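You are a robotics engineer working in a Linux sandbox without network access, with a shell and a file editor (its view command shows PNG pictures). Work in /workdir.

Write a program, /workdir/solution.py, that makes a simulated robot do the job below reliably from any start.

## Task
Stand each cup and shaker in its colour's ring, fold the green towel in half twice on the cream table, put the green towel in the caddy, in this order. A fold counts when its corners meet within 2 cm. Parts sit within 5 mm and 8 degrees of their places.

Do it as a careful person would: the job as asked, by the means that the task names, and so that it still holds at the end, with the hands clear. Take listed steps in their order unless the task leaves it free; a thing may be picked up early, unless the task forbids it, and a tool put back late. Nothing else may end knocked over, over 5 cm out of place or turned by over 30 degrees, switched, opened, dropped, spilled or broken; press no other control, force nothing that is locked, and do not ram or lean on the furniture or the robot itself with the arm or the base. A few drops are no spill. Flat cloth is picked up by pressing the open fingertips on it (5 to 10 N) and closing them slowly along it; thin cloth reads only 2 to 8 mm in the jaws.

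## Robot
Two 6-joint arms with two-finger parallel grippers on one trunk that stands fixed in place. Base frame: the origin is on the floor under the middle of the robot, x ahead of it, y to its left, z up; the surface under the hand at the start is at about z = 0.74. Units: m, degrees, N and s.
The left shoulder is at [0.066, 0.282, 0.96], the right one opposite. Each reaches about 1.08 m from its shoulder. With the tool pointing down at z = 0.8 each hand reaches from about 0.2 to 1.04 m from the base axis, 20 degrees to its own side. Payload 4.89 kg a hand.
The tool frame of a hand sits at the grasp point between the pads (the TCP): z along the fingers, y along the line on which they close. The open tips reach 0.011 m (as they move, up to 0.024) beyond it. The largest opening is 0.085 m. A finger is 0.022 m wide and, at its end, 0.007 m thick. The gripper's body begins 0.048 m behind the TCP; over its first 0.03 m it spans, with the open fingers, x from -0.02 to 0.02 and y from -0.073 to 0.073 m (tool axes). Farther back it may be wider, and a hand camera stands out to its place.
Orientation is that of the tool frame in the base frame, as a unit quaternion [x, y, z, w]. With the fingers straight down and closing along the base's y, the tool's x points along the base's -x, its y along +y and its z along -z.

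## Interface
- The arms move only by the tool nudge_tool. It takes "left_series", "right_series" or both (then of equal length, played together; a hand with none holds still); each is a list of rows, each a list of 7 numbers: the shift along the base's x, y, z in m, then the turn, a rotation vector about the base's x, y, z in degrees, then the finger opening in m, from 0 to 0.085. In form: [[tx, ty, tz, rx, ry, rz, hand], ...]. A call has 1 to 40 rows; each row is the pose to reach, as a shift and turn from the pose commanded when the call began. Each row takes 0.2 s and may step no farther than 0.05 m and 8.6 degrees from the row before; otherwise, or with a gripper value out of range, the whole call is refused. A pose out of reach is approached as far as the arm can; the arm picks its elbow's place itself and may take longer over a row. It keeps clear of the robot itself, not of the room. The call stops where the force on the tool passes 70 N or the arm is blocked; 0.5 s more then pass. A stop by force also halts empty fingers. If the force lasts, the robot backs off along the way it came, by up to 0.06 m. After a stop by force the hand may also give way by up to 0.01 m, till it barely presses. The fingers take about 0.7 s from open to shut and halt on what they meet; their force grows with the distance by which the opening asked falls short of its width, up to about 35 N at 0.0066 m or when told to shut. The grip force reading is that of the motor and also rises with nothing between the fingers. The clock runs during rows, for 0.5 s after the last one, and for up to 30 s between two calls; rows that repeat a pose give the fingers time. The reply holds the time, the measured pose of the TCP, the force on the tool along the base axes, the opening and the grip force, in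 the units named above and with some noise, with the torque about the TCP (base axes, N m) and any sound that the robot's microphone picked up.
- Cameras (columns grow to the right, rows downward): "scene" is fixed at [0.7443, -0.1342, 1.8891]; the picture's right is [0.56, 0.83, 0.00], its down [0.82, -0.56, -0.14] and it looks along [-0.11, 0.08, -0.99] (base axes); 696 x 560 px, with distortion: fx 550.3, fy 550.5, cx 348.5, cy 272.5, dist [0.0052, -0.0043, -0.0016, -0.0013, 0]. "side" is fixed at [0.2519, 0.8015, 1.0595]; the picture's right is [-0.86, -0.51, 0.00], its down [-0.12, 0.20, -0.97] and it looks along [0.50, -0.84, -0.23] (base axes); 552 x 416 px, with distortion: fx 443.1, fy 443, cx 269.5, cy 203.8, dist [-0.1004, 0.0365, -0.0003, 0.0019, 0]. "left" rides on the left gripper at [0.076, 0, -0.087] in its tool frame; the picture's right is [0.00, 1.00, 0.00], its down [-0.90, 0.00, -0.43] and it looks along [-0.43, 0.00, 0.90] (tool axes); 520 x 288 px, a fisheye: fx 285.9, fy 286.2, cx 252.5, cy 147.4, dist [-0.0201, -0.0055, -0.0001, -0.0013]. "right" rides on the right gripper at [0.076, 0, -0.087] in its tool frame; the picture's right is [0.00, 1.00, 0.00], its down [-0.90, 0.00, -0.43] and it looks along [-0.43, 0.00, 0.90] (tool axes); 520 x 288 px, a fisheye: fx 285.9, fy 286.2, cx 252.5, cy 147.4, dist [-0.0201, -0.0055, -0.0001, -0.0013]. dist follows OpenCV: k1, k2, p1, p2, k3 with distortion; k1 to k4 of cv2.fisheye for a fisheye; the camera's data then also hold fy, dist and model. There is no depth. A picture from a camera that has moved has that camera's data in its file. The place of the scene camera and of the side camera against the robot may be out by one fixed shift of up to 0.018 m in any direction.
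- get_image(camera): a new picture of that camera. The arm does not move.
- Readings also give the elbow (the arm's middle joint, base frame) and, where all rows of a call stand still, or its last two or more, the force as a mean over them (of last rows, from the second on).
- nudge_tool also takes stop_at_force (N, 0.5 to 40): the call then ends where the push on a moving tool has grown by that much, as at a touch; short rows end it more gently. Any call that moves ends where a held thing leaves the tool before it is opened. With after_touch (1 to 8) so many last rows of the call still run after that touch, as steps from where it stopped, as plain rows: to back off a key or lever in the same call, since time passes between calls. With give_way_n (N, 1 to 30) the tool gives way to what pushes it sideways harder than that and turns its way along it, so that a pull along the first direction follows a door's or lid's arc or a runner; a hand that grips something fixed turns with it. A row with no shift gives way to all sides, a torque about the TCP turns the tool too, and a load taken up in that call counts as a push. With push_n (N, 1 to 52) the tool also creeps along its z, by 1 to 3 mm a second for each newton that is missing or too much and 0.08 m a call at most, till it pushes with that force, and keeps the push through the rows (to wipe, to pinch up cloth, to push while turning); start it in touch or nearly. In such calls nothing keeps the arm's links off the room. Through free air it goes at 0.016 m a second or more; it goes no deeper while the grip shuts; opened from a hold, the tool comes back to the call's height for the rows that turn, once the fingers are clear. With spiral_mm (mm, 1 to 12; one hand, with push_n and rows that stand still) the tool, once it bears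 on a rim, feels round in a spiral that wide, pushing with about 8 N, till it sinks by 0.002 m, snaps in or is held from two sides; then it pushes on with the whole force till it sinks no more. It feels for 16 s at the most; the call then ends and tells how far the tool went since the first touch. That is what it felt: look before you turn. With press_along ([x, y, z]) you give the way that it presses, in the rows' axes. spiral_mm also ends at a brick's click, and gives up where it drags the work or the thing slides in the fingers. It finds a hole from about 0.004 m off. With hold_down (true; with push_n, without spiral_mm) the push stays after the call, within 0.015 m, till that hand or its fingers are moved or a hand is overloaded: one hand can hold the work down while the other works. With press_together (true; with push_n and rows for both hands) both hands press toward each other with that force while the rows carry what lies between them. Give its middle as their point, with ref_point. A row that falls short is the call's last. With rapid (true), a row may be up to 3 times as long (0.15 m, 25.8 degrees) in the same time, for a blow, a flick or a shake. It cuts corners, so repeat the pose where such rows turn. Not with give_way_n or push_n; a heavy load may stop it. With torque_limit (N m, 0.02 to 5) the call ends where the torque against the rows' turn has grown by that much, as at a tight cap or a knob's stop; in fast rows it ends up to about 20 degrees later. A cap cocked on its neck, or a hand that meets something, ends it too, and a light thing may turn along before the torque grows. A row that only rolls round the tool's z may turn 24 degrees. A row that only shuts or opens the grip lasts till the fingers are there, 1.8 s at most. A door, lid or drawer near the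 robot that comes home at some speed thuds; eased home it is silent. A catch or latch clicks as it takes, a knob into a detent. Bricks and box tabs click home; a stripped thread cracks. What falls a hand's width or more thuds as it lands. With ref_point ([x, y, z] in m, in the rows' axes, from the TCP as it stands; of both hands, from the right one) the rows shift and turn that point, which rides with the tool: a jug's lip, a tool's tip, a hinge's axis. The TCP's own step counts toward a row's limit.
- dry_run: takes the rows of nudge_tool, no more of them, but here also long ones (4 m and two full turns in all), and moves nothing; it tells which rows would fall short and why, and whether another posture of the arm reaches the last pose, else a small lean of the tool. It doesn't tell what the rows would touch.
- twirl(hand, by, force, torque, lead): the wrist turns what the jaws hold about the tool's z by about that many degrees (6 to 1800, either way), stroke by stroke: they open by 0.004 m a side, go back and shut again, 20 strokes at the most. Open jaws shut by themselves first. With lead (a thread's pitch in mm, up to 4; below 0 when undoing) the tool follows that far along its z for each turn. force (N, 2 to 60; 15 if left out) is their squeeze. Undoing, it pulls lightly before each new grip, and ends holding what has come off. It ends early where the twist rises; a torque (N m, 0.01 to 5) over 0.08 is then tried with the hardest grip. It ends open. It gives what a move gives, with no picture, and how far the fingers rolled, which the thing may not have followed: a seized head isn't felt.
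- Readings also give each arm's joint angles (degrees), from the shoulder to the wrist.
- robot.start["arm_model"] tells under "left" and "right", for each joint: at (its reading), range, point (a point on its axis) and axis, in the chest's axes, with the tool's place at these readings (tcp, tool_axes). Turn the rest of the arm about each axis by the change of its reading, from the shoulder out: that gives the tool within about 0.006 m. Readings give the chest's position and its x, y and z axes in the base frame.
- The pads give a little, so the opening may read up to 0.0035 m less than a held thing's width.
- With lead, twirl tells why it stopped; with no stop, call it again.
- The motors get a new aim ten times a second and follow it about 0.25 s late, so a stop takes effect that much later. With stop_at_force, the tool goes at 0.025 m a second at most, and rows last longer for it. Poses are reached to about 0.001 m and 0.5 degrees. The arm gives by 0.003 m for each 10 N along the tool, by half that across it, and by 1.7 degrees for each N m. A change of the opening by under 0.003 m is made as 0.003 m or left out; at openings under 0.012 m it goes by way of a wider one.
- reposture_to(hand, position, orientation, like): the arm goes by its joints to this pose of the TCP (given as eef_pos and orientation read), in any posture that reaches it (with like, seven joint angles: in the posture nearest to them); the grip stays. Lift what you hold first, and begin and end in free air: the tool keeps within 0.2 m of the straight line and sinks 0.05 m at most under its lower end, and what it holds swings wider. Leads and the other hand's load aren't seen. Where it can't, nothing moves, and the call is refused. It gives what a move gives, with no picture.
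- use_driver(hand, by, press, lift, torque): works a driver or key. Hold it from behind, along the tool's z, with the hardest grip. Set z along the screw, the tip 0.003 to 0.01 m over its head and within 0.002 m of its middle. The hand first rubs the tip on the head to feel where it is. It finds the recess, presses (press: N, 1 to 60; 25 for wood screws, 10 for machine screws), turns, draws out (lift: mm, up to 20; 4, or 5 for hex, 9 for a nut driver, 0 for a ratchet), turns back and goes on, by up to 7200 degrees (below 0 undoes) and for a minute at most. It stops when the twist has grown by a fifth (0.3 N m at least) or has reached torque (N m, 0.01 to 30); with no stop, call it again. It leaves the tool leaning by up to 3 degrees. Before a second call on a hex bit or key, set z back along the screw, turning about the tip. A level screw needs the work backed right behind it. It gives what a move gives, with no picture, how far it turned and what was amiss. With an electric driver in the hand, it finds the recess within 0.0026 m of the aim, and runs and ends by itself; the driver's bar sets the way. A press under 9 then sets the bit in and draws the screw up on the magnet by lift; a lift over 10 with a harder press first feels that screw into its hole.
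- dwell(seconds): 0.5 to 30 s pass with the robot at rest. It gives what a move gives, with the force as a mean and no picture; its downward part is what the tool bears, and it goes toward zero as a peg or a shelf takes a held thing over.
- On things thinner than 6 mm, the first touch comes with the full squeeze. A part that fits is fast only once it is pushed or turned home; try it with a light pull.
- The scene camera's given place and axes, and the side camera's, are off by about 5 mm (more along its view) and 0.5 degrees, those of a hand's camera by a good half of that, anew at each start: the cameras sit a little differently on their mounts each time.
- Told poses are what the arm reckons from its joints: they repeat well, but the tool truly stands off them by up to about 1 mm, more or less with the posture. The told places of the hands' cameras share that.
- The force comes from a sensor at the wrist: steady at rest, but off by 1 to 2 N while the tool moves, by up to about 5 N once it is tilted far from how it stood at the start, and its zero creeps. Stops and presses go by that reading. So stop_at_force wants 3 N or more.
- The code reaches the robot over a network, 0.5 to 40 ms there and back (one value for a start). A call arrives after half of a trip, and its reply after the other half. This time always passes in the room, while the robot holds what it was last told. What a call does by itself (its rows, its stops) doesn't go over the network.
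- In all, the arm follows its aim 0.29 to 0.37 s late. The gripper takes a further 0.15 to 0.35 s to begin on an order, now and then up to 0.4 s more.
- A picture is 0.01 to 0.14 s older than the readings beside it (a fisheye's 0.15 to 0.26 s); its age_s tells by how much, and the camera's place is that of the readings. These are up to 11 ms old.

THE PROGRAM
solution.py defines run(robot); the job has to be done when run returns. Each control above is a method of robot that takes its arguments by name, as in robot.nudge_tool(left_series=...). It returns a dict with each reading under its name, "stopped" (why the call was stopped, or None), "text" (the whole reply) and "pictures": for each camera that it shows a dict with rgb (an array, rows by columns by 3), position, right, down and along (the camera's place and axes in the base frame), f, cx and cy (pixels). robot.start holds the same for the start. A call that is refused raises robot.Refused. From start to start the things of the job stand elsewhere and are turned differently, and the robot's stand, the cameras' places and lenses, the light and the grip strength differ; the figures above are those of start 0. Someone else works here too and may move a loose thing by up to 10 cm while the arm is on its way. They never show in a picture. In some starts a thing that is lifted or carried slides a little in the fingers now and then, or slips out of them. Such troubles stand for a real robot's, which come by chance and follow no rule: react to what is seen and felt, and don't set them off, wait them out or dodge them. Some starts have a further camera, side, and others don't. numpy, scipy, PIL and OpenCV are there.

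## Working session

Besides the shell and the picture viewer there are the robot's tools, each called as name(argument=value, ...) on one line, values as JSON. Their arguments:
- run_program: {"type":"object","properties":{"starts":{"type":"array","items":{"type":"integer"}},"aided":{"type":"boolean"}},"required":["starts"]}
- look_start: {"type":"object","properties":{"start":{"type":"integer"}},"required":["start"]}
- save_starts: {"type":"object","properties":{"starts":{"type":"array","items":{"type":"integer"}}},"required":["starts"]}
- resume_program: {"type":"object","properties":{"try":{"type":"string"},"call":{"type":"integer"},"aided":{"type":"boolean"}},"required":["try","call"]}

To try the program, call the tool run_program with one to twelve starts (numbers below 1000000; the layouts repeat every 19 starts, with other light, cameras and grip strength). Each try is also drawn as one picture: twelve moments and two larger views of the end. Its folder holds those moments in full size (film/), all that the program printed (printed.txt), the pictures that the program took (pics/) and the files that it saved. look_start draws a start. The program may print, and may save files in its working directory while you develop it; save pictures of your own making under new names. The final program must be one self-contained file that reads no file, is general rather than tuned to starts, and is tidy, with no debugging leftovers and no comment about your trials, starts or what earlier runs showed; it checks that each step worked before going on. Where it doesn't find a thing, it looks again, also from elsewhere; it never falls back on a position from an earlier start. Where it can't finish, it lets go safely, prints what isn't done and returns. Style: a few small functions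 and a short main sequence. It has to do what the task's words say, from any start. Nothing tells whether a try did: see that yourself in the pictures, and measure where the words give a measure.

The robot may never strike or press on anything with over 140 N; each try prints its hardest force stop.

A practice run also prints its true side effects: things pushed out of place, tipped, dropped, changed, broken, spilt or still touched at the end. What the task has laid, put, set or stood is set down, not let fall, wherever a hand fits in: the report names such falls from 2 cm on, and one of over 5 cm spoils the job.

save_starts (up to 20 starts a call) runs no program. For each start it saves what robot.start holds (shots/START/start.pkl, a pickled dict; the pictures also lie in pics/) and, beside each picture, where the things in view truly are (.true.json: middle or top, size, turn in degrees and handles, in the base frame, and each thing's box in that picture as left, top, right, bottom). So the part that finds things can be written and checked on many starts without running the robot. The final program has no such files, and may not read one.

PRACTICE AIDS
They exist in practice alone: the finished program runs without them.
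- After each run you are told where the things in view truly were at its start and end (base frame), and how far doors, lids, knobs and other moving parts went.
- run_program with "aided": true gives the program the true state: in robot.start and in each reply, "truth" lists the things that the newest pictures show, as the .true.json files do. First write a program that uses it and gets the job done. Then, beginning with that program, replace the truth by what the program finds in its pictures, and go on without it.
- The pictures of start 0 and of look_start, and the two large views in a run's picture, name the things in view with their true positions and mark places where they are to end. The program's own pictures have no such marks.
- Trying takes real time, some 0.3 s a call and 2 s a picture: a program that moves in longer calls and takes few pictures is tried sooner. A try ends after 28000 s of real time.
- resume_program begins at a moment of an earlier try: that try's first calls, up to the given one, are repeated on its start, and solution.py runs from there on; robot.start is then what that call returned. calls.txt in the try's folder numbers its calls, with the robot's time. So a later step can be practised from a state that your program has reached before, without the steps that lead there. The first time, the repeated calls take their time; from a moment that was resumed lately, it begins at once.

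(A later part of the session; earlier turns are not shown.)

```bash
cd /workdir; cat src/towel.py; cat src/main.py
```

```text
# ---------------------------------------------------------------- holding the towel

PRESS = 7.0
TIP_INSET = 0.042
FLAP = 0.05
CLEAN_TIP = 0.6
TOP_LAYER_OPENING = 0.036
TWO_LAYERS = 0.0033


@dataclass(frozen=True, eq=False)
class Pinch:
    """Where the fingers meet on the cloth, and the bearing from there into it, across which they close."""
    xy: np.ndarray
    inward: float
    opening: float = 0.052
    yaw: float = 0.0
    splay: float = 45.0

    def suited(self, hand, aim):
        """The pinch with the wrist set so that it has room to bring the cloth round to that bearing."""
        best = facing(hand, self.xy) - wrap(aim - self.inward) / 2
        return replace(self, yaw=self.inward + 180 * np.round((best - self.inward) / 180))

    def pose(self, height):
        return pose(self.xy, TABLE_Z + tip_reach(self.opening) + height, self.yaw, self.opening)

    def slack(self, spot):
        """The shift toward that spot which makes up for the cloth that the pinch draws from there."""
        toward = unit(spot - self.xy)
        return abs(toward @ across(heading(self.inward))) * self.opening / 2 * toward

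    def possible(self, room, hand):
        floor = 0.012 if room.in_caddy(self.xy) else 0.006
        return risk(hand, self.pose(floor)[None], room.table, room.clouds())[0] < 3


def corner_pinch(outline, tip):
    return Pinch(tip + TIP_INSET * outline.inward(tip), bearing(outline.inward(tip)))


def edge_pinch(spot, inward, opening=0.048, inset=0.014, splay=0.0):
    """The pinch that raises a pleat square to the edge at that spot."""
    return Pinch(spot + inset * unit(inward), bearing(inward), opening, bearing(inward), splay)


def peel_pinch(outline):
    """The pinch that takes only the top layer of the folded towel, at its open corner."""
    tip = outline.extreme(135)
    inward = turned(outline.inward(tip), 45)
    return edge_pinch(tip - 0.035 * across(inward), inward, TOP_LAYER_OPENING, 0.009)


def holding(room):
    return [h for h in HANDS if room.at[h][6] == 0 and room.width(h) > 0.0005]


def poise(room, pinches):
    if not all(p.possible(room, h) for h, p in pinches.items()):
        raise Mishap("the towel lies where it cannot be pinched")
    room.move({h: [opened(over(room.at[h]), p.opening), p.pose(0.14)] for h, p in pinches.items()})
    if any(norm(room.at[h][:3] - p.pose(0.14)[:3]) > 0.01 for h, p in pinches.items()):
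        raise Mishap("the arms were stopped on their way")
    room.pinches.update(pinches)


def press(room, pinches, height):
    """Lowers the open fingertips from that height until each hand presses on the cloth."""
    room.move({h: [p.pose(height)] for h, p in pinches.items()}, hold=2)
    free = {h: room.force(h)[2] for h in pinches}
    room.move({h: [p.pose(0.0)] for h, p in pinches.items()}, step=0.005, stop_at_force=5)
    for _ in range(12):
        excess = {h: room.force(h)[2] - free[h] - PRESS for h in pinches}
        if max(map(abs, excess.values())) < 1.8:
            return
        room.move({h: [raised(room.at[h], 0.0004 * e)] for h, e in excess.items()})


def nip(room, pinches, height=0.025):
    """Presses the open fingertips on the towel, closes them slowly along it as their reach grows, and lifts a little."""
    press(room, pinches, height)
    widest = max(p.opening for p in pinches.values())
    ends = np.append(np.linspace(widest, 0.013, int(np.clip(widest / 0.009, 1, 5)))[1:], 0)
    widths = {h: np.append(p.opening, ends) for h, p in pinches.items()}
    rises = {h: tip_reach((w[1:] + w[:-1]) / 2) - tip_reach(w[0]) for h, w in widths.items()}
    middle = np.mean([p.xy for p in pinches.values()], axis=0)
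    room.move({h: [opened(raised(shifted(room.at[h], p.slack(middle)), z), w) for z, w in zip(rises[h], ends)]
               for h, p in pinches.items()})
    room.move({h: [raised(room.at[h], 0.015)] for h in pinches}, step=0.02)


def pinch(room, pinches):
    """Gets hold of the towel with each of {hand: Pinch}."""
    poise(room, pinches)
    for _ in range(3):
        nip(room, pinches)
        pinches = {h: replace(p, xy=p.xy + 0.006 * heading(p.inward), opening=min(p.opening + 0.01, FULL_OPEN))
                   for h, p in pinches.items() if h not in holding(room)}
        if not pinches:
            return
    raise Mishap("the towel was not caught")


def take_both_layers(room, hand):
    """Pinches the held pleat again at its foot for as long as the jaws tell of only one layer."""
    grip = room.pinches[hand]
    for opening, further in ((0.018, 0.0), (0.021, 0.008), (grip.opening, 0.0)):
        if room.width(hand) < TWO_LAYERS:
            room.go(hand, raised(room.at[hand], -0.007))
            nip(room, {hand: replace(grip, xy=grip.xy + further * heading(grip.inward), opening=opening)}, 0.009)


def hold_pose(room, hand, xy, z, inward, lean=(0.0, 0.0)):
    """The pose in which the cloth leaves that hand at the bearing inward."""
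    middle, grip = facing(hand, xy), room.pinches[hand]
    return pose(xy, z, middle + np.clip(wrap(grip.yaw + inward - grip.inward - middle), -158, 158), 0, lean)


def abreast(way):
    """The bearing from the right hand to the left when they stand in a line across that way."""
    return (way + 90) % 180


def inward_of(hand, way, splay):
    """The bearing of the cloth from a hand of a pair that goes that way: toward the other hand, and back by splay."""
    to_other = abreast(way) + 180 * (hand == "left")
    return to_other + splay * np.sign(wrap(way + 180 - to_other))


def pair(room, centre, z, span, way, lean=0.0):
    """Both hands side by side about that centre, set to go that way and leaning into it."""
    return {h: hold_pose(room, h, centre + SIDE[h] * span / 2 * heading(abreast(way)), z,
                         inward_of(h, way, room.pinches[h].splay), lean * heading(way)) for h in HANDS}


def span_of(room):
    return norm(room.at["left"][:2] - room.at["right"][:2])


def carry(room, *stages, **options):
    """Moves through the stages, each {hand: pose}, and checks that the towel stays in the fingers."""
    held = holding(room)
    paths = {h: [eased(h, stage[h], room.table) for stage in stages] for h in stages[0]}
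    for _ in range(4):
        stop = room.move(paths, **options)
        if holding(room) != held:
            raise Slip("the towel slipped")
        if "left the tool" not in (stop or ""):
            return stop
        left = min(sum(norm(q[:3] - path[-1][:3]) < norm(room.at[h][:3] - path[-1][:3]) for q in path) for h, path in paths.items())
        paths = {h: path[-max(left, 1):] for h, path in paths.items()}
    return stop


def lift(room, z):
    if any(room.at[h][2] < z - 0.01 for h in holding(room)):
        carry(room, {h: raised(room.at[h], max(z - room.at[h][2], 0)) for h in holding(room)})


def trailing(hang, height=0.011, run_up=0.1):
    """Points (how far back, z) that draw cloth which hangs that far over the table, without slack, till the fingertips are at that height."""
    down = np.linspace(0.0, hang - height, 8)
    down = np.append(-0.03, down) if run_up else down
    ahead = hang * (1 - np.minimum(1 - down / hang, 1) ** 1.7) + run_up * np.sqrt(ramp(down, -0.03, down[-1]))
    return list(zip(ahead[-1] - ahead, TABLE_Z + tip_reach(0) + hang - down))


def release(room, hands, z=0.775, opening=0.02):
    """Sets down what these hands hold of the towel and draws them back along the fingers."""
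    if any(room.at[h][2] > z + 0.003 for h in hands):
        room.move({h: [raised(room.at[h], min(z - room.at[h][2], 0))] for h in hands}, step=0.02, stop_at_force=8)
    room.grip(hands, opening)
    backs = {h: shifted(room.at[h], rotation(room.at[h]).apply([0, 0, -0.05])) for h in hands}
    room.move({h: [q, eased(h, pose(q, max(q[2], TRAVEL_Z), q[5], opening), room.table)] for h, q in backs.items()})


def lay(room, stages):
    """Hangs the towel between the hands at the first stage, lets it come to rest and draws it through the others."""
    turn_abreast(room, stages[0])
    room.robot.dwell(seconds=0.5)
    carry(room, *stages[1:], step=0.03)


def stretch(room, centre, z, span, way):
    """Lifts the towel between the hands and parts them till it is taut, by that span at most; returns how far."""
    turn_abreast(room, pair(room, centre, z, min(span_of(room), 0.8 * span), way))
    carry(room, pair(room, centre, z, span, way), step=0.003, stop_at_force=3)
    return span_of(room)


def turn_abreast(room, goal):
    """Lifts both hands and brings them to their goals while their line turns and changes its length evenly."""
    lift(room, min(goal["left"][2] - 0.12, TRAVEL_Z))
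    ends = [np.array([poses["right"], poses["left"]]) for poses in (room.at, goal)]
    lines = [(90 + wrap(bearing(q[1] - q[0]) - 90), norm(q[1, :2] - q[0, :2])) for q in ends]
    stages = []
    for t in (0.25, 0.5, 0.75, 1.0):
        q, (way, length) = ((1 - t) * np.array(a) + t * np.array(b) for a, b in (ends, lines))
        q[:, :2] = q[:, :2].mean(axis=0) + np.outer((-0.5, 0.5), length * heading(way))
        stages.append(dict(right=q[0], left=q[1]))
    carry(room, *stages)


# ---------------------------------------------------------------- spreading the towel

def lane(room):
    """The y of the middle of the free strip between the caddy and the board."""
    x, y = room.grid.xy[:, 0, 0], room.grid.xy[0, :, 1]
    free = room.clearance()[abs(x - room.table[0] - 0.065) < 0.12].min(axis=0)
    return y[np.argmax(np.minimum(free, 0.21) - 0.2 * abs(y - room.caddy.centre[1] - 0.42))]


def look_at_towel(room, xy, hands=HANDS):
    xy = np.clip(xy, (0.33, room.table[1] - 0.2), room.table + (0.2, 0.35))
    room.move({h: [over(room.at[h]), eased(h, pose(xy + (0, SIDE[h] * 0.17), 1.06, -90 * SIDE[h]), room.table)] for h in hands})
    return outline_in(room, room.look(*hands))


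def outline_in(room, views, z=TABLE_Z + 0.002):
    room.note_flat_things(views)
    shakers = [piece.cloud() for piece in room.others() if piece.colour == "green"]
    return Outline([view.without(shakers) for view in views], room.table, z)


def find_towel(room):
    """Looks at the towel from near by: where the overview shows it, or else all over the table."""
    with suppress(Unseen):
        return look_at_towel(room, outline_in(room, room.overview()).centre)
    for spot in [room.table + (x, y) for x in (-0.22, 0.15) for y in (0.05, -0.2, 0.35)]:
        with suppress(Unseen):
            return look_at_towel(room, look_at_towel(room, spot).centre)
    raise Failed("the towel was not found")


def pinch_a_tip(room, outline):
    """Pinches the likeliest corner that a hand can get at, or else any part of the towel."""
    inner = outline.points[np.argsort(norm(outline.points - outline.centre))[::200]]
    grips = [corner_pinch(outline, tip) for tip in outline.tips()] + [Pinch(xy, 0.0) for xy in inner]
    for grip in [peel_pinch(outline)] * room.folded + grips:
        for hand in sorted(HANDS, key=lambda h: norm(shoulder(h)[:2] - grip.xy)):
            grip = grip.suited(hand, grip.inward)
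            if grip.possible(room, hand):
                room.park(OTHER[hand])
                return pinch(room, {hand: grip})
    raise Failed("the towel is out of reach")


def trail(room, hand, end, path):
    """Hangs the towel from this hand and trails it out to that side; returns its outline and its far tip."""
    side, other = SIDE[hand], OTHER[hand]
    x, y = max(room.table[0] - 0.22, 0.42), np.clip(lane(room), -0.08, 0.0)
    stages = [{hand: hold_pose(room, hand, (x, y + side * (end - back)), z, -90 * side)} for back, z in path]
    room.go(other, over(room.at[other]), eased(other, pose((x, y - side * 0.45), 1.0, 90 * side), room.table))
    lift(room, 1.15)
    carry(room, {hand: hold_pose(room, hand, (x, y), 1.33, -90 * side)}, stages[0])
    carry(room, *stages[1:], step=0.035)
    outline = look_at_towel(room, (x, y - side * 0.03), [other])
    return outline, outline.rim[np.argmax(norm(outline.rim - room.at[hand][:2] - (0, 0.12 * side)))]


def take_tail(room, hand, doubled):
    """Trails the towel from this hand and pinches its far tip with the other: only the top layer, if it hangs doubled."""
    tail = 0.0
    with suppress(Unseen):
        for _ in range(3):
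            outline, tip = trail(room, hand, 0.42, trailing(DIAGONAL - TIP_INSET - 0.016, 0.2))
            tail = norm(tip - room.at[hand][:2])
            if tail < 0.27 or outline.squareness(tip) > CLEAN_TIP:
                break
    if tail < 0.27:
        outline, tip = trail(room, hand, 0.2, trailing(0.34, 0.04))
    grip = corner_pinch(outline, tip).suited(OTHER[hand], 90 * SIDE[hand])
    pinch(room, {OTHER[hand]: replace(grip, opening=TOP_LAYER_OPENING) if doubled or tail < 0.27 else grip})


def take_diagonal(room):
    """From one hand's hold on the towel, gets hold of two opposite corners."""
    hand, span = holding(room)[0], DIAGONAL - 2 * TIP_INSET - 0.02
    for turn in range(5):
        take_tail(room, hand, turn > 1)
        room.pinches = {h: replace(p, splay=0.0) for h, p in room.pinches.items()}
        centre = np.array([max(room.table[0] - 0.22, 0.45), lane(room)])
        if stretch(room, centre, 0.97, span, 180) > span - 0.015:
            return
        carry(room, pair(room, centre, 0.85, span_of(room) - 0.03, 180))
        release(room, [hand], 0.85)
        hand = OTHER[hand]
    raise Mishap("the towel is tangled")


def ear_near(outline, spot):
    return max(outline.tips(), key=lambda tip: outline.squareness(tip) - 4 * norm(tip - spot))


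def take_short_edge(room):
    """Lays the towel doubled along the held diagonal, and moves one hand to the corner that then lies on top; returns that hand."""
    end, span = np.array([max(room.table[0] - 0.28, 0.43), max(lane(room), -0.1)]), span_of(room)
    for _ in range(3):
        lay(room, [pair(room, end + (back, 0), z, span, 180) for back, z in trailing(0.27, 0.035)])
        outline = outline_in(room, room.look("scene"))
        keeper = "left" if outline.stripe_bearing(end + (0.08, 0)) < 0 else "right"
        spot = end + (0.26, 0.1 * SIDE[keeper])
        ear = ear_near(outline, spot)
        if outline.squareness(ear) - 4 * norm(ear - spot) > CLEAN_TIP - 0.25:
            break
    other = OTHER[keeper]
    release(room, [other], 0.8)
    outline = look_at_towel(room, ear, [other])
    ear = ear_near(outline, ear)
    along = turned(outline.inward(ear), 45 * SIDE[other])
    room.pinches[keeper] = replace(room.pinches[keeper], splay=45.0)
    pinch(room, {other: edge_pinch(ear + FLAP * turned(along, -90 * SIDE[other]), along).suited(other, -90 * SIDE[other])})
    return other


def lay_flat(room, span):
    """Lays the towel out, away from the robot, from the held ends of a short edge; returns its outline."""
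    centre = np.array([max(room.table[0] - 0.115, 0.62), lane(room)])
    hang = LONG - FLAP - 0.015
    lay(room, [pair(room, centre + (hang - LONG / 2 - back, 0), z, span, 0) for back, z in trailing(hang)])
    release(room, HANDS)
    return look_at_towel(room, centre)


def edge_ends(outline, way, length):
    """The ends of the edge that faces that way, which should be about that long, and the direction from right to left."""
    if outline.edge_length(way) < 0.6 * length:
        raise Mishap("the towel lies in a heap")
    tips = outline.edge(way)
    return tips, unit(tips["left"] - tips["right"])


def unroll(room, outline, way):
    """Lays the towel out crosswise from the long edge that faces that way, so that the other long edge falls open."""
    tips, along = edge_ends(outline, way, LONG)
    pinch(room, {h: edge_pinch(tips[h] - 0.035 * SIDE[h] * along, -across(along), splay=90.0).suited(h, 0) for h in HANDS})
    end, span = np.array([0.42, lane(room)]), span_of(room)
    lay(room, [pair(room, end + (back, 0), z, span, 180) for back, z in trailing(SHORT - 0.029, run_up=0.06)])
    release(room, HANDS)
    return look_at_towel(room, end + (SHORT / 2, 0))


def turn_over(room, outline, way):
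    """Lays the spread towel out again, from the short edge that faces that way."""
    tips, along = edge_ends(outline, way, SHORT)
    pinch(room, {h: edge_pinch(tips[h] - FLAP * across(along), -SIDE[h] * along).suited(h, -90 * SIDE[h]) for h in HANDS})
    return lay_flat(room, span_of(room))


def spread(room):
    """Lays the towel out from any state, by way of a diagonal; returns its outline and which way its better long edge faces."""
    if not holding(room):
        pinch_a_tip(room, find_towel(room))
    room.folded = False
    take_diagonal(room)
    at_edge = take_short_edge(room)
    span = stretch(room, np.array([0.42, lane(room)]), 1.25, SHORT - 0.03, 0)
    return lay_flat(room, span - 0.012), 90 * SIDE[at_edge]


def lies_flat(outline, gap):
    """Whether the near half has its width and both its corners; the far end keeps a flap where it was held."""
    near, far = outline.ends()
    widths = np.array([norm(left - right) for left, right in (near, near + LONG / 2 * unit(far - near))])
    return outline.gaps(near).max() < gap and abs(widths - SHORT).max() < 0.013 and norm(far - near).min() > LONG - 0.085


def lay_out(room):
    """Spreads the towel and turns it over until it lies flat; returns its outline."""
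    outline, way = spread(room)
    for gap in (0.009, 0.011, 0.015, 0.025):
        if norm(np.subtract(*outline.ends()[0])) < SHORT - 0.022:
            outline, way = turn_over(room, unroll(room, outline, way), 90), 90
        else:
            outline = turn_over(room, outline, 180)
        if lies_flat(outline, gap):
            return outline
    raise Mishap("the towel does not come to lie flat")


# ---------------------------------------------------------------- folding the towel and putting it away

SIZES = ((LONG, SHORT), (SHORT, LONG / 2), (LONG / 2, SHORT / 2))
FOLD_WAYS = (315, 0)
FOLD_LEANS = (40, 60)
FOLD_OPENINGS = (0.048, 0.053)
FOLD_INSETS = (0.014, 0.013)
PATIENCE = 1000


def halving_line(outline, folds):
    """Where the line that halves the towel meets its left and its right edge."""
    near, far = outline.ends()
    if folds:
        return dict(zip(HANDS, (near + far) / 2))
    ends = near + LONG / 2 * unit(far - near)
    middle = ends.mean(axis=0)
    stripes = heading(np.mean([outline.stripe_bearing(middle + 0.55 * (end - middle)) % 180 for end in ends]))
    return {h: middle + dot(end - middle, stripes) * stripes for h, end in zip(HANDS, ends)}


def fold(room, outline, folds):
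    """Lifts the towel, folded that often so far, by the ends of its halving line, and trails both halves onto the table."""
    spots = halving_line(outline, folds)
    pinch(room, {h: edge_pinch(spots[h], spots[OTHER[h]] - spots[h], FOLD_OPENINGS[folds], FOLD_INSETS[folds]) for h in HANDS})
    room.folded = True
    if folds:
        take_both_layers(room, "left")
    way, half, span = FOLD_WAYS[folds], SIZES[folds][0] / 2, span_of(room)
    centre = np.array([max(room.table[0] - 0.12, 0.56) - 0.08 * folds, lane(room)])
    hang = half - 0.015
    lay(room, [pair(room, centre + (hang - half / 2 - back) * heading(way), z, span, way, FOLD_LEANS[folds])
               for back, z in trailing(hang)])
    release(room, HANDS)
    return look_at_towel(room, centre)


def check_fold(outline, folds):
    """The layers lie on each other if their outline is the rectangle that so many folds make, above all where the corners gather."""
    gaps, errors = outline.flaws(*SIZES[folds])
    near, far = (max(outline.corners(), key=lambda corner: corner @ heading(way)) for way in (135, 45))
    staggered = folds == 2 and (outline.gaps(near) > 0.0115 or norm(far - near) > SHORT / 2 + 0.014)
    if staggered or gaps.max() > 0.022 or abs(errors).max() > 0.018:
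        raise Mishap("the towel's corners do not meet")


def stow(room, outline):
    """Draws the folded towel by its closed corner over the caddy's wall into the compartment."""
    corners, half, inset = outline.corners(), np.array(SIZES[2][::-1]) * (0.5, -0.5), 0.02
    way = room.caddy.yaw + bearing(half)
    lead = np.argmax(corners @ heading(-45))
    inward = unit(unit(corners[(lead + 1) % 4] - corners[lead]) + unit(corners[lead - 1] - corners[lead]))
    aim = bearing(inward) + wrap(way - bearing(corners[lead] - corners[lead - 2]))
    room.park("left")
    pinch(room, {"right": Pinch(corners[lead] + inset * inward, bearing(inward), 0.06).suited("right", aim)})
    end = room.caddy.world(COMPARTMENT + half) + (0.006 - inset) * heading(way)
    carry(room, *({"right": hold_pose(room, "right", end - back * heading(way), z, aim)}
                  for back, z in ((0.37, 0.84), (0.12, 0.84), (0, 0.785))), step=0.02)
    release(room, ["right"], 0.785)


def check_stowed(room):
    views = look_around(room, room.caddy.world(COMPARTMENT), 0.28, [0])
    outline = outline_in(room, views or room.overview(), CADDY_FLOOR + 0.006)
    outside = abs(turned(outline.rim - room.caddy.centre, -room.caddy.yaw) - COMPARTMENT) - COMPARTMENT_HALF
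    gaps, errors = outline.flaws(*SIZES[2])
    if outside.max() > 0.018 or gaps.max() > 0.028 or errors.max() > 0.028 or outline.area < 0.85 * np.prod(SIZES[2]):
        raise Mishap("the towel does not lie folded in the caddy")


def let_go_of_towel(room):
    """Sets down whatever the hands hold of the towel, in the middle of the table."""
    held = holding(room)
    if held:
        by = np.array([max(room.table[0] - 0.15, 0.5), lane(room)]) - np.mean([room.at[h][:2] for h in held], axis=0)
        room.move({h: [over(room.at[h]), shifted(over(room.at[h]), by)] for h in held})
        release(room, held, 0.8)


def put_towel_away(room):
    """Lays the towel out, folds it twice and stows it; begins again when a step fails."""
    begun = room.reply["t"]
    while room.reply["t"] < begun + PATIENCE:
        try:
            outline = lay_out(room)
            for folds in (0, 1):
                outline = fold(room, outline, folds)
                check_fold(outline, folds + 1)
            locate_caddy(room)
            stow(room, outline)
            check_stowed(room)
            room.stowed = True
            return
        except Mishap as mishap:
            print("Trying again:", mishap)
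            if room.folded or not isinstance(mishap, Slip):
                let_go_of_towel(room)
    raise Failed("the towel could not be folded and stowed")


# ---------------------------------------------------------------- the job

def run(robot):
    room = Room(robot)
    try:
        stand_pieces(room)
        put_towel_away(room)
        check_rings(room)
    except (Failed, Mishap) as trouble:
        print("Stopped:", trouble)
    let_go_of_towel(room)
    room.park(*HANDS)
    undone = [f"the {piece.name} is not in its ring" for piece in PIECES if piece.name not in room.placed]
    undone += [] if room.stowed else ["the towel is not folded and in the caddy"]
    print("Not done: " + "; ".join(undone) if undone else "Done.")
```

run_program(starts=[177,178,179,180,181,182,183,184,185,186,187,188], aided=true)

```text
start 177: the program ran to its end; ended at 569 s after 300 calls; force stops 0; side effects: picnic towel is still touched; picture: runs/037_start177/film.png
truly, at the start (base frame, m): red picnic cup middle [0.752, 0.282, 0.783], turned 172.0 degrees; yellow picnic cup middle [0.597, 0.221, 0.783], turned -82.0 degrees; blue picnic cup middle [0.849, 0.258, 0.783], turned -82.0 degrees; orange picnic cup middle [0.681, 0.234, 0.783], turned -82.0 degrees; salt shaker middle [0.721, 0.122, 0.784], turned 34.0 degrees; pepper shaker middle [0.877, 0.199, 0.784], turned 68.0 degrees; herb shaker middle [0.781, 0.209, 0.784], turned -1.0 degrees; spice shaker middle [0.812, 0.161, 0.784], turned -55.0 degrees; green towel middle [0.725, -0.101, 0.762], its own corners [[0.782, -0.037, 0.741], [0.8, -0.18, 0.745], [0.739, -0.14, 0.799], [0.705, 0.039, 0.741]], 24% lying open; cream table top [0.639, -0.189, 0.74], turned 90.0 degrees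; caddy top [0.642, -0.579, 0.746], turned -90.0 degrees; yellow ball cage middle [0.689, 0.595, 0.759], turned -90.0 degrees; green outlet valve middle [0.689, 0.515, 0.757], turned -90.0 degrees; caddy middle [0.704, -0.579, 0.758], turned -90.0 degrees; blue valve ball middle [0.689, 0.675, 0.762], turned -90.0 degrees
truly, at the end (base frame, m): red picnic cup middle [0.752, 0.282, 0.783], turned 172.0 degrees; yellow picnic cup middle [0.597, 0.221, 0.783], turned -82.0 degrees; blue picnic cup middle [0.849, 0.258, 0.783], turned -82.0 degrees; orange picnic cup middle [0.681, 0.234, 0.783], turned -82.0 degrees; salt shaker middle [0.721, 0.122, 0.784], turned 34.0 degrees; pepper shaker middle [0.877, 0.199, 0.784], turned 68.0 degrees; herb shaker middle [0.781, 0.209, 0.784], turned -1.0 degrees; spice shaker middle [0.812, 0.161, 0.784], turned -55.0 degrees; green towel middle [0.44, 0.213, 0.796], its own corners [[0.464, 0.191, 0.742], [0.43, 0.34, 0.921], [0.424, 0.212, 0.744], [0.475, 0.032, 0.743]], 27% lying open; cream table top [0.639, -0.189, 0.74], turned 90.0 degrees; caddy top [0.642, -0.579, 0.746], turned -90.0 degrees; green outlet valve middle [0.689, 0.515, 0.757], turned -90.0 degrees; cup board middle [0.729, 0.2, 0.744], turned -82.0 degrees; yellow ball cage middle [0.689, 0.595, 0.759], turned -90.0 degrees; chrome valve cover middle [0.759, 0.515, 0.759], turned -90.0 degrees
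Trying again: the towel's corners do not meet

start 178: the program ran to its end; ended at 592 s after 317 calls; force stops 0; side effects: picnic towel is still touched; picture: runs/037_start178/film.png
truly, at the start (base frame, m): red picnic cup middle [0.701, 0.466, 0.783], turned 30.0 degrees; yellow picnic cup middle [0.526, 0.441, 0.783], turned -90.0 degrees; blue picnic cup middle [0.831, 0.431, 0.781], turned 49.0 degrees; orange picnic cup middle [0.612, 0.495, 0.78], turned -111.0 degrees; salt shaker middle [0.686, 0.332, 0.784], turned -58.0 degrees; pepper shaker middle [0.775, 0.266, 0.756], turned 180.0 degrees; herb shaker middle [0.544, 0.374, 0.784], turned -179.0 degrees; spice shaker middle [0.694, 0.39, 0.784], turned -166.0 degrees; green towel middle [0.692, 0.011, 0.76], its own corners [[0.713, 0.078, 0.746], [0.797, -0.039, 0.744], [0.724, -0.025, 0.786], [0.614, 0.132, 0.741]], 26% lying open; cream table top [0.589, 0.011, 0.74], turned 90.0 degrees; caddy top [0.592, -0.379, 0.746], turned -90.0 degrees; cup board middle [0.654, 0.401, 0.744], turned -90.0 degrees; caddy middle [0.654, -0.379, 0.758], turned -90.0 degrees
truly, at the end (base frame, m): red picnic cup middle [0.701, 0.466, 0.783], turned 30.0 degrees; yellow picnic cup middle [0.526, 0.441, 0.783], turned -90.0 degrees; blue picnic cup middle [0.831, 0.431, 0.781], turned 49.0 degrees; orange picnic cup middle [0.612, 0.495, 0.78], turned -111.0 degrees; salt shaker middle [0.686, 0.332, 0.784], turned -58.0 degrees; pepper shaker middle [0.775, 0.266, 0.756], turned 180.0 degrees; herb shaker middle [0.544, 0.374, 0.784], turned -179.0 degrees; spice shaker middle [0.694, 0.39, 0.784], turned -166.0 degrees; green towel middle [0.494, 0.027, 0.753], its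 own corners [[0.677, 0.113, 0.741], [0.439, -0.228, 0.762], [0.651, -0.073, 0.741], [0.44, 0.277, 0.76]], 52% lying open; cream table top [0.589, 0.011, 0.74], turned 90.0 degrees; caddy top [0.592, -0.379, 0.746], turned -90.0 degrees; cup board middle [0.654, 0.401, 0.744], turned -90.0 degrees; caddy middle [0.654, -0.379, 0.758], turned -90.0 degrees
Trying again: forced
Trying again: the towel slipped
Trying again: forced

start 179: the program ran to its end; ended at 609 s after 317 calls; force stops 0; side effects: picnic towel is still touched; picture: runs/037_start179/film.png
truly, at the start (base frame, m): red picnic cup middle [0.793, 0.394, 0.783], turned -7.0 degrees; yellow picnic cup middle [0.574, 0.413, 0.783], turned -13.0 degrees; blue picnic cup middle [0.868, 0.376, 0.783], turned -178.0 degrees; orange picnic cup middle [0.665, 0.443, 0.781], turned 66.0 degrees; salt shaker middle [0.627, 0.296, 0.784], turned 58.0 degrees; pepper shaker middle [0.831, 0.306, 0.784], turned -90.0 degrees; herb shaker middle [0.576, 0.306, 0.784], turned -90.0 degrees; spice shaker middle [0.759, 0.219, 0.756], turned -1.0 degrees; green towel middle [0.685, -0.034, 0.762], its own corners [[0.723, 0.029, 0.747], [0.756, -0.122, 0.742], [0.687, -0.1, 0.801], [0.649, 0.121, 0.741]], 24% lying open; cream table top [0.639, -0.039, 0.74], turned 90.0 degrees; caddy top [0.642, -0.429, 0.746], turned -90.0 degrees; cup board middle [0.704, 0.351, 0.744], turned -90.0 degrees; green outlet valve middle [0.689, 0.665, 0.757], turned -90.0 degrees; chrome valve cover middle [0.759, 0.665, 0.759], turned -90.0 degrees; orange plunger middle [0.894, 0.665, 0.797], turned -90.0 degrees; caddy middle [0.704, -0.429, 0.758], turned -90.0 degrees
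truly, at the end (base frame, m): red picnic cup middle [0.793, 0.394, 0.783], turned -7.0 degrees; yellow picnic cup middle [0.574, 0.413, 0.783], turned -13.0 degrees; blue picnic cup middle [0.868, 0.376, 0.783], turned -178.0 degrees; orange picnic cup middle [0.665, 0.443, 0.781], turned 66.0 degrees; salt shaker middle [0.627, 0.296, 0.784], turned 58.0 degrees; pepper shaker middle [0.831, 0.306, 0.784], turned -90.0 degrees; herb shaker middle [0.576, 0.306, 0.784], turned -90.0 degrees; spice shaker middle [0.759, 0.219, 0.756], turned -1.0 degrees; green towel middle [0.475, -0.033, 0.759], its own corners [[0.558, -0.144, 0.741], [0.421, 0.192, 0.781], [0.683, 0.08, 0.746], [0.464, -0.275, 0.774]], 52% lying open; cream table top [0.639, -0.039, 0.74], turned 90.0 degrees; caddy top [0.642, -0.429, 0.746], turned -90.0 degrees; cup board middle [0.704, 0.351, 0.744], turned -90.0 degrees; caddy middle [0.704, -0.429, 0.758], turned -90.0 degrees
Trying again: the towel slipped
Trying again: simulated
Trying again: the towel's corners do not meet

start 180: the program ran to its end; ended at 589 s after 309 calls; force stops 0; side effects: none; picture: runs/037_start180/film.png
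truly, at the start (base frame, m): red picnic cup middle [0.695, 0.433, 0.783], turned -87.0 degrees; yellow picnic cup middle [0.525, 0.425, 0.783], turned -87.0 degrees; blue picnic cup middle [0.829, 0.475, 0.781], turned 171.0 degrees; orange picnic cup middle [0.603, 0.463, 0.783], turned -147.0 degrees; salt shaker middle [0.583, 0.34, 0.784], turned 91.0 degrees; pepper shaker middle [0.805, 0.372, 0.784], turned -115.0 degrees; herb shaker middle [0.529, 0.34, 0.784], turned -87.0 degrees; spice shaker middle [0.666, 0.344, 0.784], turned 165.0 degrees; green towel middle [0.657, 0.007, 0.762], its own corners [[0.661, 0.093, 0.741], [0.773, -0.023, 0.744], [0.706, -0.024, 0.791], [0.544, 0.117, 0.741]], 25% lying open; cream table top [0.589, 0.011, 0.74], turned 90.0 degrees; caddy top [0.592, -0.379, 0.746], turned -90.0 degrees; cup board middle [0.655, 0.391, 0.744], turned -87.0 degrees; caddy middle [0.654, -0.379, 0.758], turned -90.0 degrees
truly, at the end (base frame, m): red picnic cup middle [0.695, 0.433, 0.783], turned -87.0 degrees; yellow picnic cup middle [0.525, 0.425, 0.783], turned -87.0 degrees; blue picnic cup middle [0.829, 0.475, 0.781], turned 171.0 degrees; orange picnic cup middle [0.603, 0.463, 0.783], turned -147.0 degrees; salt shaker middle [0.583, 0.34, 0.784], turned 91.0 degrees; pepper shaker middle [0.805, 0.372, 0.784], turned -115.0 degrees; herb shaker middle [0.529, 0.34, 0.784], turned -87.0 degrees; spice shaker middle [0.666, 0.344, 0.784], turned 165.0 degrees; green towel middle [0.625, 0.025, 0.742], its own corners [[0.749, 0.204, 0.742], [0.39, 0.179, 0.741], [0.407, -0.157, 0.744], [0.751, -0.12, 0.743]], 87% lying open; cream table top [0.589, 0.011, 0.74], turned 90.0 degrees; caddy top [0.592, -0.379, 0.746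], turned -90.0 degrees; cup board middle [0.655, 0.391, 0.744], turned -87.0 degrees; caddy middle [0.654, -0.379, 0.758], turned -90.0 degrees
Trying again: forced

start 181: the program ran to its end; ended at 595 s after 319 calls; force stops 0; side effects: picnic towel is still touched; picture: runs/037_start181/film.png
truly, at the start (base frame, m): red picnic cup middle [0.695, 0.442, 0.783], turned -90.0 degrees; yellow picnic cup middle [0.525, 0.441, 0.783], turned -90.0 degrees; blue picnic cup middle [0.789, 0.471, 0.783], turned -133.0 degrees; orange picnic cup middle [0.61, 0.441, 0.783], turned -90.0 degrees; salt shaker middle [0.882, 0.325, 0.756], turned -93.0 degrees; pepper shaker middle [0.717, 0.382, 0.784], turned -81.0 degrees; herb shaker middle [0.526, 0.356, 0.784], turned -90.0 degrees; spice shaker middle [0.649, 0.272, 0.756], turned -1.0 degrees; green towel middle [0.649, 0.016, 0.761], its own corners [[0.634, 0.098, 0.741], [0.758, -0.014, 0.744], [0.685, -0.003, 0.789], [0.543, 0.124, 0.741]], 24% lying open; cream table top [0.589, 0.011, 0.74], turned 90.0 degrees; caddy top [0.592, -0.379, 0.746], turned -90.0 degrees; cup board middle [0.654, 0.401, 0.744], turned -90.0 degrees; caddy middle [0.654, -0.379, 0.758], turned -90.0 degrees; green outlet valve middle [0.639, 0.715, 0.757], turned -90.0 degrees; chrome valve cover middle [0.709, 0.715, 0.759], turned -90.0 degrees; orange plunger middle [0.844, 0.715, 0.797], turned -90.0 degrees
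truly, at the end (base frame, m): red picnic cup middle [0.695, 0.442, 0.783], turned -90.0 degrees; yellow picnic cup middle [0.525, 0.441, 0.783], turned -90.0 degrees; blue picnic cup middle [0.789, 0.471, 0.783], turned -133.0 degrees; orange picnic cup middle [0.61, 0.441, 0.783], turned -90.0 degrees; salt shaker middle [0.882, 0.325, 0.756], turned -93.0 degrees; pepper shaker middle [0.717, 0.382, 0.784], turned -81.0 degrees; herb shaker middle [0.526, 0.356, 0.784], turned -90.0 degrees; spice shaker middle [0.655, 0.272, 0.756], turned -1.0 degrees; green towel middle [0.454, 0.004, 0.755], its own corners [[0.43, -0.24, 0.747], [0.526, -0.013, 0.741], [0.442, 0.299, 0.749], [0.561, -0.09, 0.741]], 36% lying open; cream table top [0.589, 0.011, 0.74], turned 90.0 degrees; caddy top [0.592, -0.379, 0.746], turned -90.0 degrees; cup board middle [0.654, 0.401, 0.744], turned -90.0 degrees; caddy middle [0.654, -0.379, 0.758], turned -90.0 degrees
Trying again: forced
Trying again: forced

start 182: the program ran to its end; ended at 588 s after 327 calls; force stops 0; side effects: picnic towel is still touched; picture: runs/037_start182/film.png
truly, at the start (base frame, m): red picnic cup middle [0.82, 0.471, 0.783], turned -138.0 degrees; yellow picnic cup middle [0.628, 0.439, 0.783], turned -89.0 degrees; blue picnic cup middle [0.917, 0.481, 0.783], turned -18.0 degrees; orange picnic cup middle [0.713, 0.441, 0.783], turned -89.0 degrees; salt shaker middle [0.692, 0.264, 0.756], turned 179.0 degrees; pepper shaker middle [0.865, 0.381, 0.784], turned 66.0 degrees; herb shaker middle [0.708, 0.379, 0.784], turned -110.0 degrees; spice shaker middle [0.766, 0.369, 0.784], turned -79.0 degrees; green towel middle [0.738, 0.013, 0.762], its own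 corners [[0.73, 0.093, 0.75], [0.852, 0.001, 0.743], [0.794, -0.029, 0.793], [0.619, 0.103, 0.741]], 24% lying open; cream table top [0.689, 0.011, 0.74], turned 90.0 degrees; caddy top [0.692, -0.379, 0.746], turned -90.0 degrees; cup board middle [0.757, 0.401, 0.744], turned -89.0 degrees; caddy middle [0.754, -0.379, 0.758], turned -90.0 degrees
truly, at the end (base frame, m): red picnic cup middle [0.82, 0.471, 0.783], turned -138.0 degrees; yellow picnic cup middle [0.628, 0.439, 0.783], turned -89.0 degrees; blue picnic cup middle [0.917, 0.481, 0.783], turned -18.0 degrees; orange picnic cup middle [0.713, 0.441, 0.783], turned -89.0 degrees; salt shaker middle [0.692, 0.264, 0.756], turned 179.0 degrees; pepper shaker middle [0.865, 0.381, 0.784], turned 66.0 degrees; herb shaker middle [0.708, 0.379, 0.784], turned -110.0 degrees; spice shaker middle [0.766, 0.369, 0.784], turned -79.0 degrees; green towel middle [0.437, 0.0, 0.758], its own corners [[0.435, -0.254, 0.765], [0.469, -0.026, 0.741], [0.438, 0.299, 0.747], [0.494, -0.14, 0.773]], 27% lying open; cream table top [0.689, 0.011, 0.74], turned 90.0 degrees; caddy top [0.692, -0.379, 0.746], turned -90.0 degrees; cup board middle [0.757, 0.401, 0.744], turned -89.0 degrees; caddy middle [0.754, -0.379, 0.758], turned -90.0 degrees
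Trying again: forced
Trying again: the towel's corners do not meet

start 183: the program ran to its end; ended at 511 s after 266 calls; force stops 0; side effects: picnic towel is still touched; picture: runs/037_start183/film.png
truly, at the start (base frame, m): red picnic cup middle [0.8, 0.398, 0.78], turned -50.0 degrees; yellow picnic cup middle [0.628, 0.36, 0.783], turned 76.0 degrees; blue picnic cup middle [0.881, 0.341, 0.783], turned -90.0 degrees; orange picnic cup middle [0.711, 0.341, 0.783], turned -90.0 degrees; salt shaker middle [0.68, 0.251, 0.784], turned -15.0 degrees; pepper shaker middle [0.975, 0.248, 0.756], turned -94.0 degrees; herb shaker middle [0.746, 0.168, 0.756], turned 1.0 degrees; spice shaker middle [0.809, 0.238, 0.784], turned -72.0 degrees; green towel middle [0.794, -0.071, 0.762], its own corners [[0.839, -0.006, 0.751], [0.891, -0.137, 0.744], [0.8, -0.131, 0.821], [0.712, 0.065, 0.741]], 27% lying open; cream table top [0.689, -0.089, 0.74], turned 90.0 degrees; caddy top [0.692, -0.479, 0.746], turned -90.0 degrees; cup board middle [0.754, 0.301, 0.744], turned -90.0 degrees
truly, at the end (base frame, m): red picnic cup middle [0.8, 0.398, 0.78], turned -50.0 degrees; yellow picnic cup middle [0.628, 0.36, 0.783], turned 76.0 degrees; blue picnic cup middle [0.881, 0.341, 0.783], turned -90.0 degrees; orange picnic cup middle [0.711, 0.341, 0.783], turned -90.0 degrees; salt shaker middle [0.68, 0.251, 0.784], turned -15.0 degrees; pepper shaker middle [0.975, 0.248, 0.756], turned -94.0 degrees; herb shaker middle [0.746, 0.168, 0.756], turned 1.0 degrees; spice shaker middle [0.809, 0.238, 0.784], turned -72.0 degrees; green towel middle [0.489, -0.085, 0.751], its own corners [[0.441, 0.191, 0.758], [0.63, -0.192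, 0.759], [0.43, -0.309, 0.801], [0.6, -0.072, 0.762]], 41% lying open; cream table top [0.689, -0.089, 0.74], turned 90.0 degrees; caddy top [0.692, -0.479, 0.746], turned -90.0 degrees; cup board middle [0.754, 0.301, 0.744], turned -90.0 degrees; caddy middle [0.754, -0.479, 0.758], turned -90.0 degrees
Trying again: simulated
Trying again: the towel's corners do not meet

start 184: the program ran to its end; ended at 611 s after 318 calls; force stops 0; side effects: picnic towel is still touched; picture: runs/037_start184/film.png
truly, at the start (base frame, m): red picnic cup middle [0.863, 0.195, 0.783], turned -108.0 degrees; yellow picnic cup middle [0.716, 0.298, 0.781], turned 87.0 degrees; blue picnic cup middle [0.959, 0.195, 0.783], turned -67.0 degrees; orange picnic cup middle [0.782, 0.222, 0.783], turned -108.0 degrees; salt shaker middle [0.726, 0.168, 0.784], turned -7.0 degrees; pepper shaker middle [0.625, 0.094, 0.756], turned -18.0 degrees; herb shaker middle [0.783, 0.13, 0.784], turned -180.0 degrees; spice shaker middle [0.689, 0.128, 0.784], turned 79.0 degrees; green towel middle [0.798, -0.204, 0.763], its own corners [[0.803, -0.128, 0.741], [0.911, -0.25, 0.743], [0.806, -0.22, 0.797], [0.715, -0.073, 0.741]], 26% lying open; cream table top [0.739, -0.189, 0.74], turned 90.0 degrees; caddy top [0.742, -0.579, 0.746], turned -90.0 degrees; cup board middle [0.81, 0.17, 0.744], turned -108.0 degrees; caddy middle [0.804, -0.579, 0.758], turned -90.0 degrees
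truly, at the end (base frame, m): red picnic cup middle [0.863, 0.195, 0.783], turned -108.0 degrees; yellow picnic cup middle [0.716, 0.298, 0.781], turned 87.0 degrees; blue picnic cup middle [0.959, 0.195, 0.783], turned -67.0 degrees; orange picnic cup middle [0.782, 0.222, 0.783], turned -108.0 degrees; salt shaker middle [0.726, 0.168, 0.784], turned -7.0 degrees; pepper shaker middle [0.655, 0.084, 0.756], turned 162.0 degrees; herb shaker middle [0.783, 0.13, 0.784], turned -180.0 degrees; spice shaker middle [0.689, 0.128, 0.784], turned 79.0 degrees; green towel middle [0.526, -0.314, 0.785], its own corners [[0.528, -0.059, 0.741], [0.462, -0.323, 0.741], [0.523, -0.515, 0.913], [0.565, -0.261, 0.741]], 26% lying open; cream table top [0.739, -0.189, 0.74], turned 90.0 degrees; caddy top [0.742, -0.579, 0.746], turned -90.0 degrees; caddy middle [0.804, -0.579, 0.758], turned -90.0 degrees; cup board middle [0.81, 0.17, 0.744], turned -108.0 degrees
Trying again: forced
Trying again: forced

start 185: the program ran to its end; ended at 616 s after 325 calls; force stops 0; side effects: none; picture: runs/037_start185/film.png
truly, at the start (base frame, m): red picnic cup middle [0.851, 0.435, 0.78], turned -95.0 degrees; yellow picnic cup middle [0.632, 0.38, 0.783], turned -90.0 degrees; blue picnic cup middle [0.923, 0.337, 0.783], turned 165.0 degrees; orange picnic cup middle [0.717, 0.379, 0.783], turned -90.0 degrees; salt shaker middle [0.843, 0.334, 0.784], turned -51.0 degrees; pepper shaker middle [0.853, 0.265, 0.784], turned 49.0 degrees; herb shaker middle [0.647, 0.282, 0.784], turned -128.0 degrees; spice shaker middle [0.778, 0.303, 0.784], turned 177.0 degrees; green towel middle [0.713, -0.017, 0.763], its own corners [[0.761, 0.041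, 0.748], [0.789, -0.111, 0.743], [0.644, -0.105, 0.741], [0.691, 0.13, 0.741]], 27% lying open; cream table top [0.689, -0.039, 0.74], turned 90.0 degrees; caddy top [0.692, -0.429, 0.746], turned -90.0 degrees; cup board middle [0.76, 0.339, 0.744], turned -90.0 degrees; caddy middle [0.754, -0.429, 0.758], turned -90.0 degrees
truly, at the end (base frame, m): red picnic cup middle [0.851, 0.435, 0.78], turned -95.0 degrees; yellow picnic cup middle [0.632, 0.38, 0.783], turned -90.0 degrees; blue picnic cup middle [0.923, 0.337, 0.783], turned 165.0 degrees; orange picnic cup middle [0.717, 0.379, 0.783], turned -90.0 degrees; salt shaker middle [0.843, 0.334, 0.784], turned -51.0 degrees; pepper shaker middle [0.853, 0.265, 0.784], turned 49.0 degrees; herb shaker middle [0.647, 0.282, 0.784], turned -128.0 degrees; spice shaker middle [0.778, 0.303, 0.784], turned 177.0 degrees; green towel middle [0.629, -0.018, 0.742], its own corners [[0.755, 0.157, 0.741], [0.42, 0.128, 0.756], [0.406, -0.193, 0.741], [0.751, -0.166, 0.754]], 85% lying open; cream table top [0.689, -0.039, 0.74], turned 90.0 degrees; caddy top [0.692, -0.429, 0.746], turned -90.0 degrees; cup board middle [0.76, 0.339, 0.744], turned -90.0 degrees; caddy middle [0.754, -0.429, 0.758], turned -90.0 degrees
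Trying again: forced
Trying again: the towel lies in a heap

start 186: the program ran to its end; ended at 591 s after 300 calls; force stops 0; side effects: none; picture: runs/037_start186/film.png
truly, at the start (base frame, m): red picnic cup middle [0.696, 0.241, 0.783], turned -90.0 degrees; yellow picnic cup middle [0.526, 0.241, 0.783], turned -90.0 degrees; blue picnic cup middle [0.786, 0.279, 0.783], turned -106.0 degrees; orange picnic cup middle [0.611, 0.241, 0.783], turned -90.0 degrees; salt shaker middle [0.584, 0.143, 0.784], turned -25.0 degrees; pepper shaker middle [0.877, 0.18, 0.756], turned -89.0 degrees; herb shaker middle [0.681, 0.18, 0.784], turned -6.0 degrees; spice shaker middle [0.7, 0.061, 0.756], turned 0.0 degrees; green towel middle [0.642, -0.163, 0.763], its own corners [[0.692, -0.101, 0.741], [0.713, -0.263, 0.744], [0.642, -0.201, 0.808], [0.671, -0.01, 0.741]], 26% lying open; cream table top [0.589, -0.189, 0.74], turned 90.0 degrees; caddy top [0.592, -0.579, 0.746], turned -90.0 degrees; cup board middle [0.654, 0.201, 0.744], turned -90.0 degrees; green outlet valve middle [0.639, 0.515, 0.757], turned -90.0 degrees; caddy middle [0.654, -0.579, 0.758], turned -90.0 degrees
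truly, at the end (base frame, m): red picnic cup middle [0.696, 0.241, 0.783], turned -90.0 degrees; yellow picnic cup middle [0.526, 0.241, 0.783], turned -90.0 degrees; blue picnic cup middle [0.786, 0.279, 0.783], turned -106.0 degrees; orange picnic cup middle [0.611, 0.241, 0.783], turned -90.0 degrees; salt shaker middle [0.584, 0.143, 0.784], turned -25.0 degrees; pepper shaker middle [0.877, 0.18, 0.756], turned -89.0 degrees; herb shaker middle [0.681, 0.18, 0.784], turned -6.0 degrees; spice shaker middle [0.7, 0.061, 0.756], turned 0.0 degrees; green towel middle [0.619, -0.167, 0.741], its own corners [[0.762, -0.001, 0.743], [0.389, -0.006, 0.741], [0.394, -0.331, 0.741], [0.771, -0.332, 0.743]], 89% lying open; cream table top [0.589, -0.189, 0.74], turned 90.0 degrees; caddy top [0.592, -0.579, 0.746], turned -90.0 degrees; cup board middle [0.654, 0.201, 0.744], turned -90.0 degrees; caddy middle [0.654, -0.579, 0.758], turned -90.0 degrees
Trying again: the towel's corners do not meet

start 187: the program ran to its end; ended at 568 s after 297 calls; force stops 0; side effects: none; picture: runs/037_start187/film.png
truly, at the start (base frame, m): red picnic cup middle [0.808, 0.441, 0.783], turned -93.0 degrees; yellow picnic cup middle [0.643, 0.475, 0.783], turned 62.0 degrees; blue picnic cup middle [0.886, 0.468, 0.783], turned 85.0 degrees; orange picnic cup middle [0.723, 0.445, 0.783], turned -93.0 degrees; salt shaker middle [0.604, 0.344, 0.784], turned 178.0 degrees; pepper shaker middle [0.901, 0.324, 0.784], turned -94.0 degrees; herb shaker middle [0.668, 0.385, 0.784], turned -135.0 degrees; spice shaker middle [0.749, 0.356, 0.784], turned 178.0 degrees; green towel middle [0.728, 0.09, 0.761], its own corners [[0.751, 0.156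, 0.741], [0.797, -0.001, 0.744], [0.744, 0.038, 0.791], [0.709, 0.222, 0.741]], 23% lying open; cream table top [0.689, 0.011, 0.74], turned 90.0 degrees; caddy top [0.692, -0.379, 0.746], turned -90.0 degrees; cup board middle [0.764, 0.403, 0.744], turned -93.0 degrees; green outlet valve middle [0.739, 0.715, 0.757], turned -90.0 degrees
truly, at the end (base frame, m): red picnic cup middle [0.808, 0.441, 0.783], turned -93.0 degrees; yellow picnic cup middle [0.643, 0.475, 0.783], turned 62.0 degrees; blue picnic cup middle [0.886, 0.468, 0.783], turned 85.0 degrees; orange picnic cup middle [0.723, 0.445, 0.783], turned -93.0 degrees; salt shaker middle [0.604, 0.344, 0.784], turned 178.0 degrees; pepper shaker middle [0.901, 0.324, 0.784], turned -94.0 degrees; herb shaker middle [0.668, 0.385, 0.784], turned -135.0 degrees; spice shaker middle [0.749, 0.356, 0.784], turned 178.0 degrees; green towel middle [0.605, 0.027, 0.743], its own corners [[0.373, 0.177, 0.754], [0.83, 0.185, 0.741], [0.82, -0.119, 0.741], [0.396, -0.148, 0.76]], 92% lying open; cream table top [0.689, 0.011, 0.74], turned 90.0 degrees; caddy top [0.692, -0.379, 0.746], turned -90.0 degrees; cup board middle [0.764, 0.403, 0.744], turned -93.0 degrees; caddy middle [0.754, -0.379, 0.758], turned -90.0 degrees
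Trying again: simulated
Trying again: the towel's corners do not meet

start 188: the program ran to its end; ended at 568 s after 308 calls; force stops 0; side effects: none; picture: runs/037_start188/film.png
truly, at the start (base frame, m): red picnic cup middle [0.804, 0.231, 0.783], turned 40.0 degrees; yellow picnic cup middle [0.53, 0.365, 0.783], turned 92.0 degrees; blue picnic cup middle [0.832, 0.336, 0.781], turned -83.0 degrees; orange picnic cup middle [0.611, 0.341, 0.783], turned -90.0 degrees; salt shaker middle [0.644, 0.259, 0.784], turned 55.0 degrees; pepper shaker middle [0.726, 0.167, 0.756], turned -1.0 degrees; herb shaker middle [0.562, 0.246, 0.784], turned -162.0 degrees; spice shaker middle [0.439, 0.242, 0.756], turned 90.0 degrees; green towel middle [0.657, -0.046, 0.763], its own corners [[0.651, 0.027, 0.741], [0.771, -0.084, 0.744], [0.692, -0.078, 0.8], [0.536, 0.056, 0.741]], 26% lying open; cream table top [0.589, -0.089, 0.74], turned 90.0 degrees; caddy top [0.592, -0.479, 0.746], turned -90.0 degrees; cup board middle [0.654, 0.301, 0.744], turned -90.0 degrees; caddy middle [0.654, -0.479, 0.758], turned -90.0 degrees
truly, at the end (base frame, m): red picnic cup middle [0.804, 0.231, 0.783], turned 40.0 degrees; yellow picnic cup middle [0.53, 0.365, 0.783], turned 92.0 degrees; blue picnic cup middle [0.832, 0.336, 0.781], turned -83.0 degrees; orange picnic cup middle [0.611, 0.341, 0.783], turned -90.0 degrees; salt shaker middle [0.644, 0.259, 0.784], turned 55.0 degrees; pepper shaker middle [0.726, 0.167, 0.756], turned -1.0 degrees; herb shaker middle [0.562, 0.246, 0.784], turned -162.0 degrees; spice shaker middle [0.44, 0.273, 0.756], turned 90.0 degrees; green towel middle [0.552, -0.049, 0.742], its own corners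 [[0.595, 0.144, 0.745], [0.598, 0.147, 0.742], [0.352, -0.08, 0.741], [0.352, -0.083, 0.744]], 50% lying open; cream table top [0.589, -0.089, 0.74], turned 90.0 degrees; caddy top [0.592, -0.479, 0.746], turned -90.0 degrees; cup board middle [0.654, 0.301, 0.744], turned -90.0 degrees; caddy middle [0.654, -0.479, 0.758], turned -90.0 degrees
Trying again: forced
```

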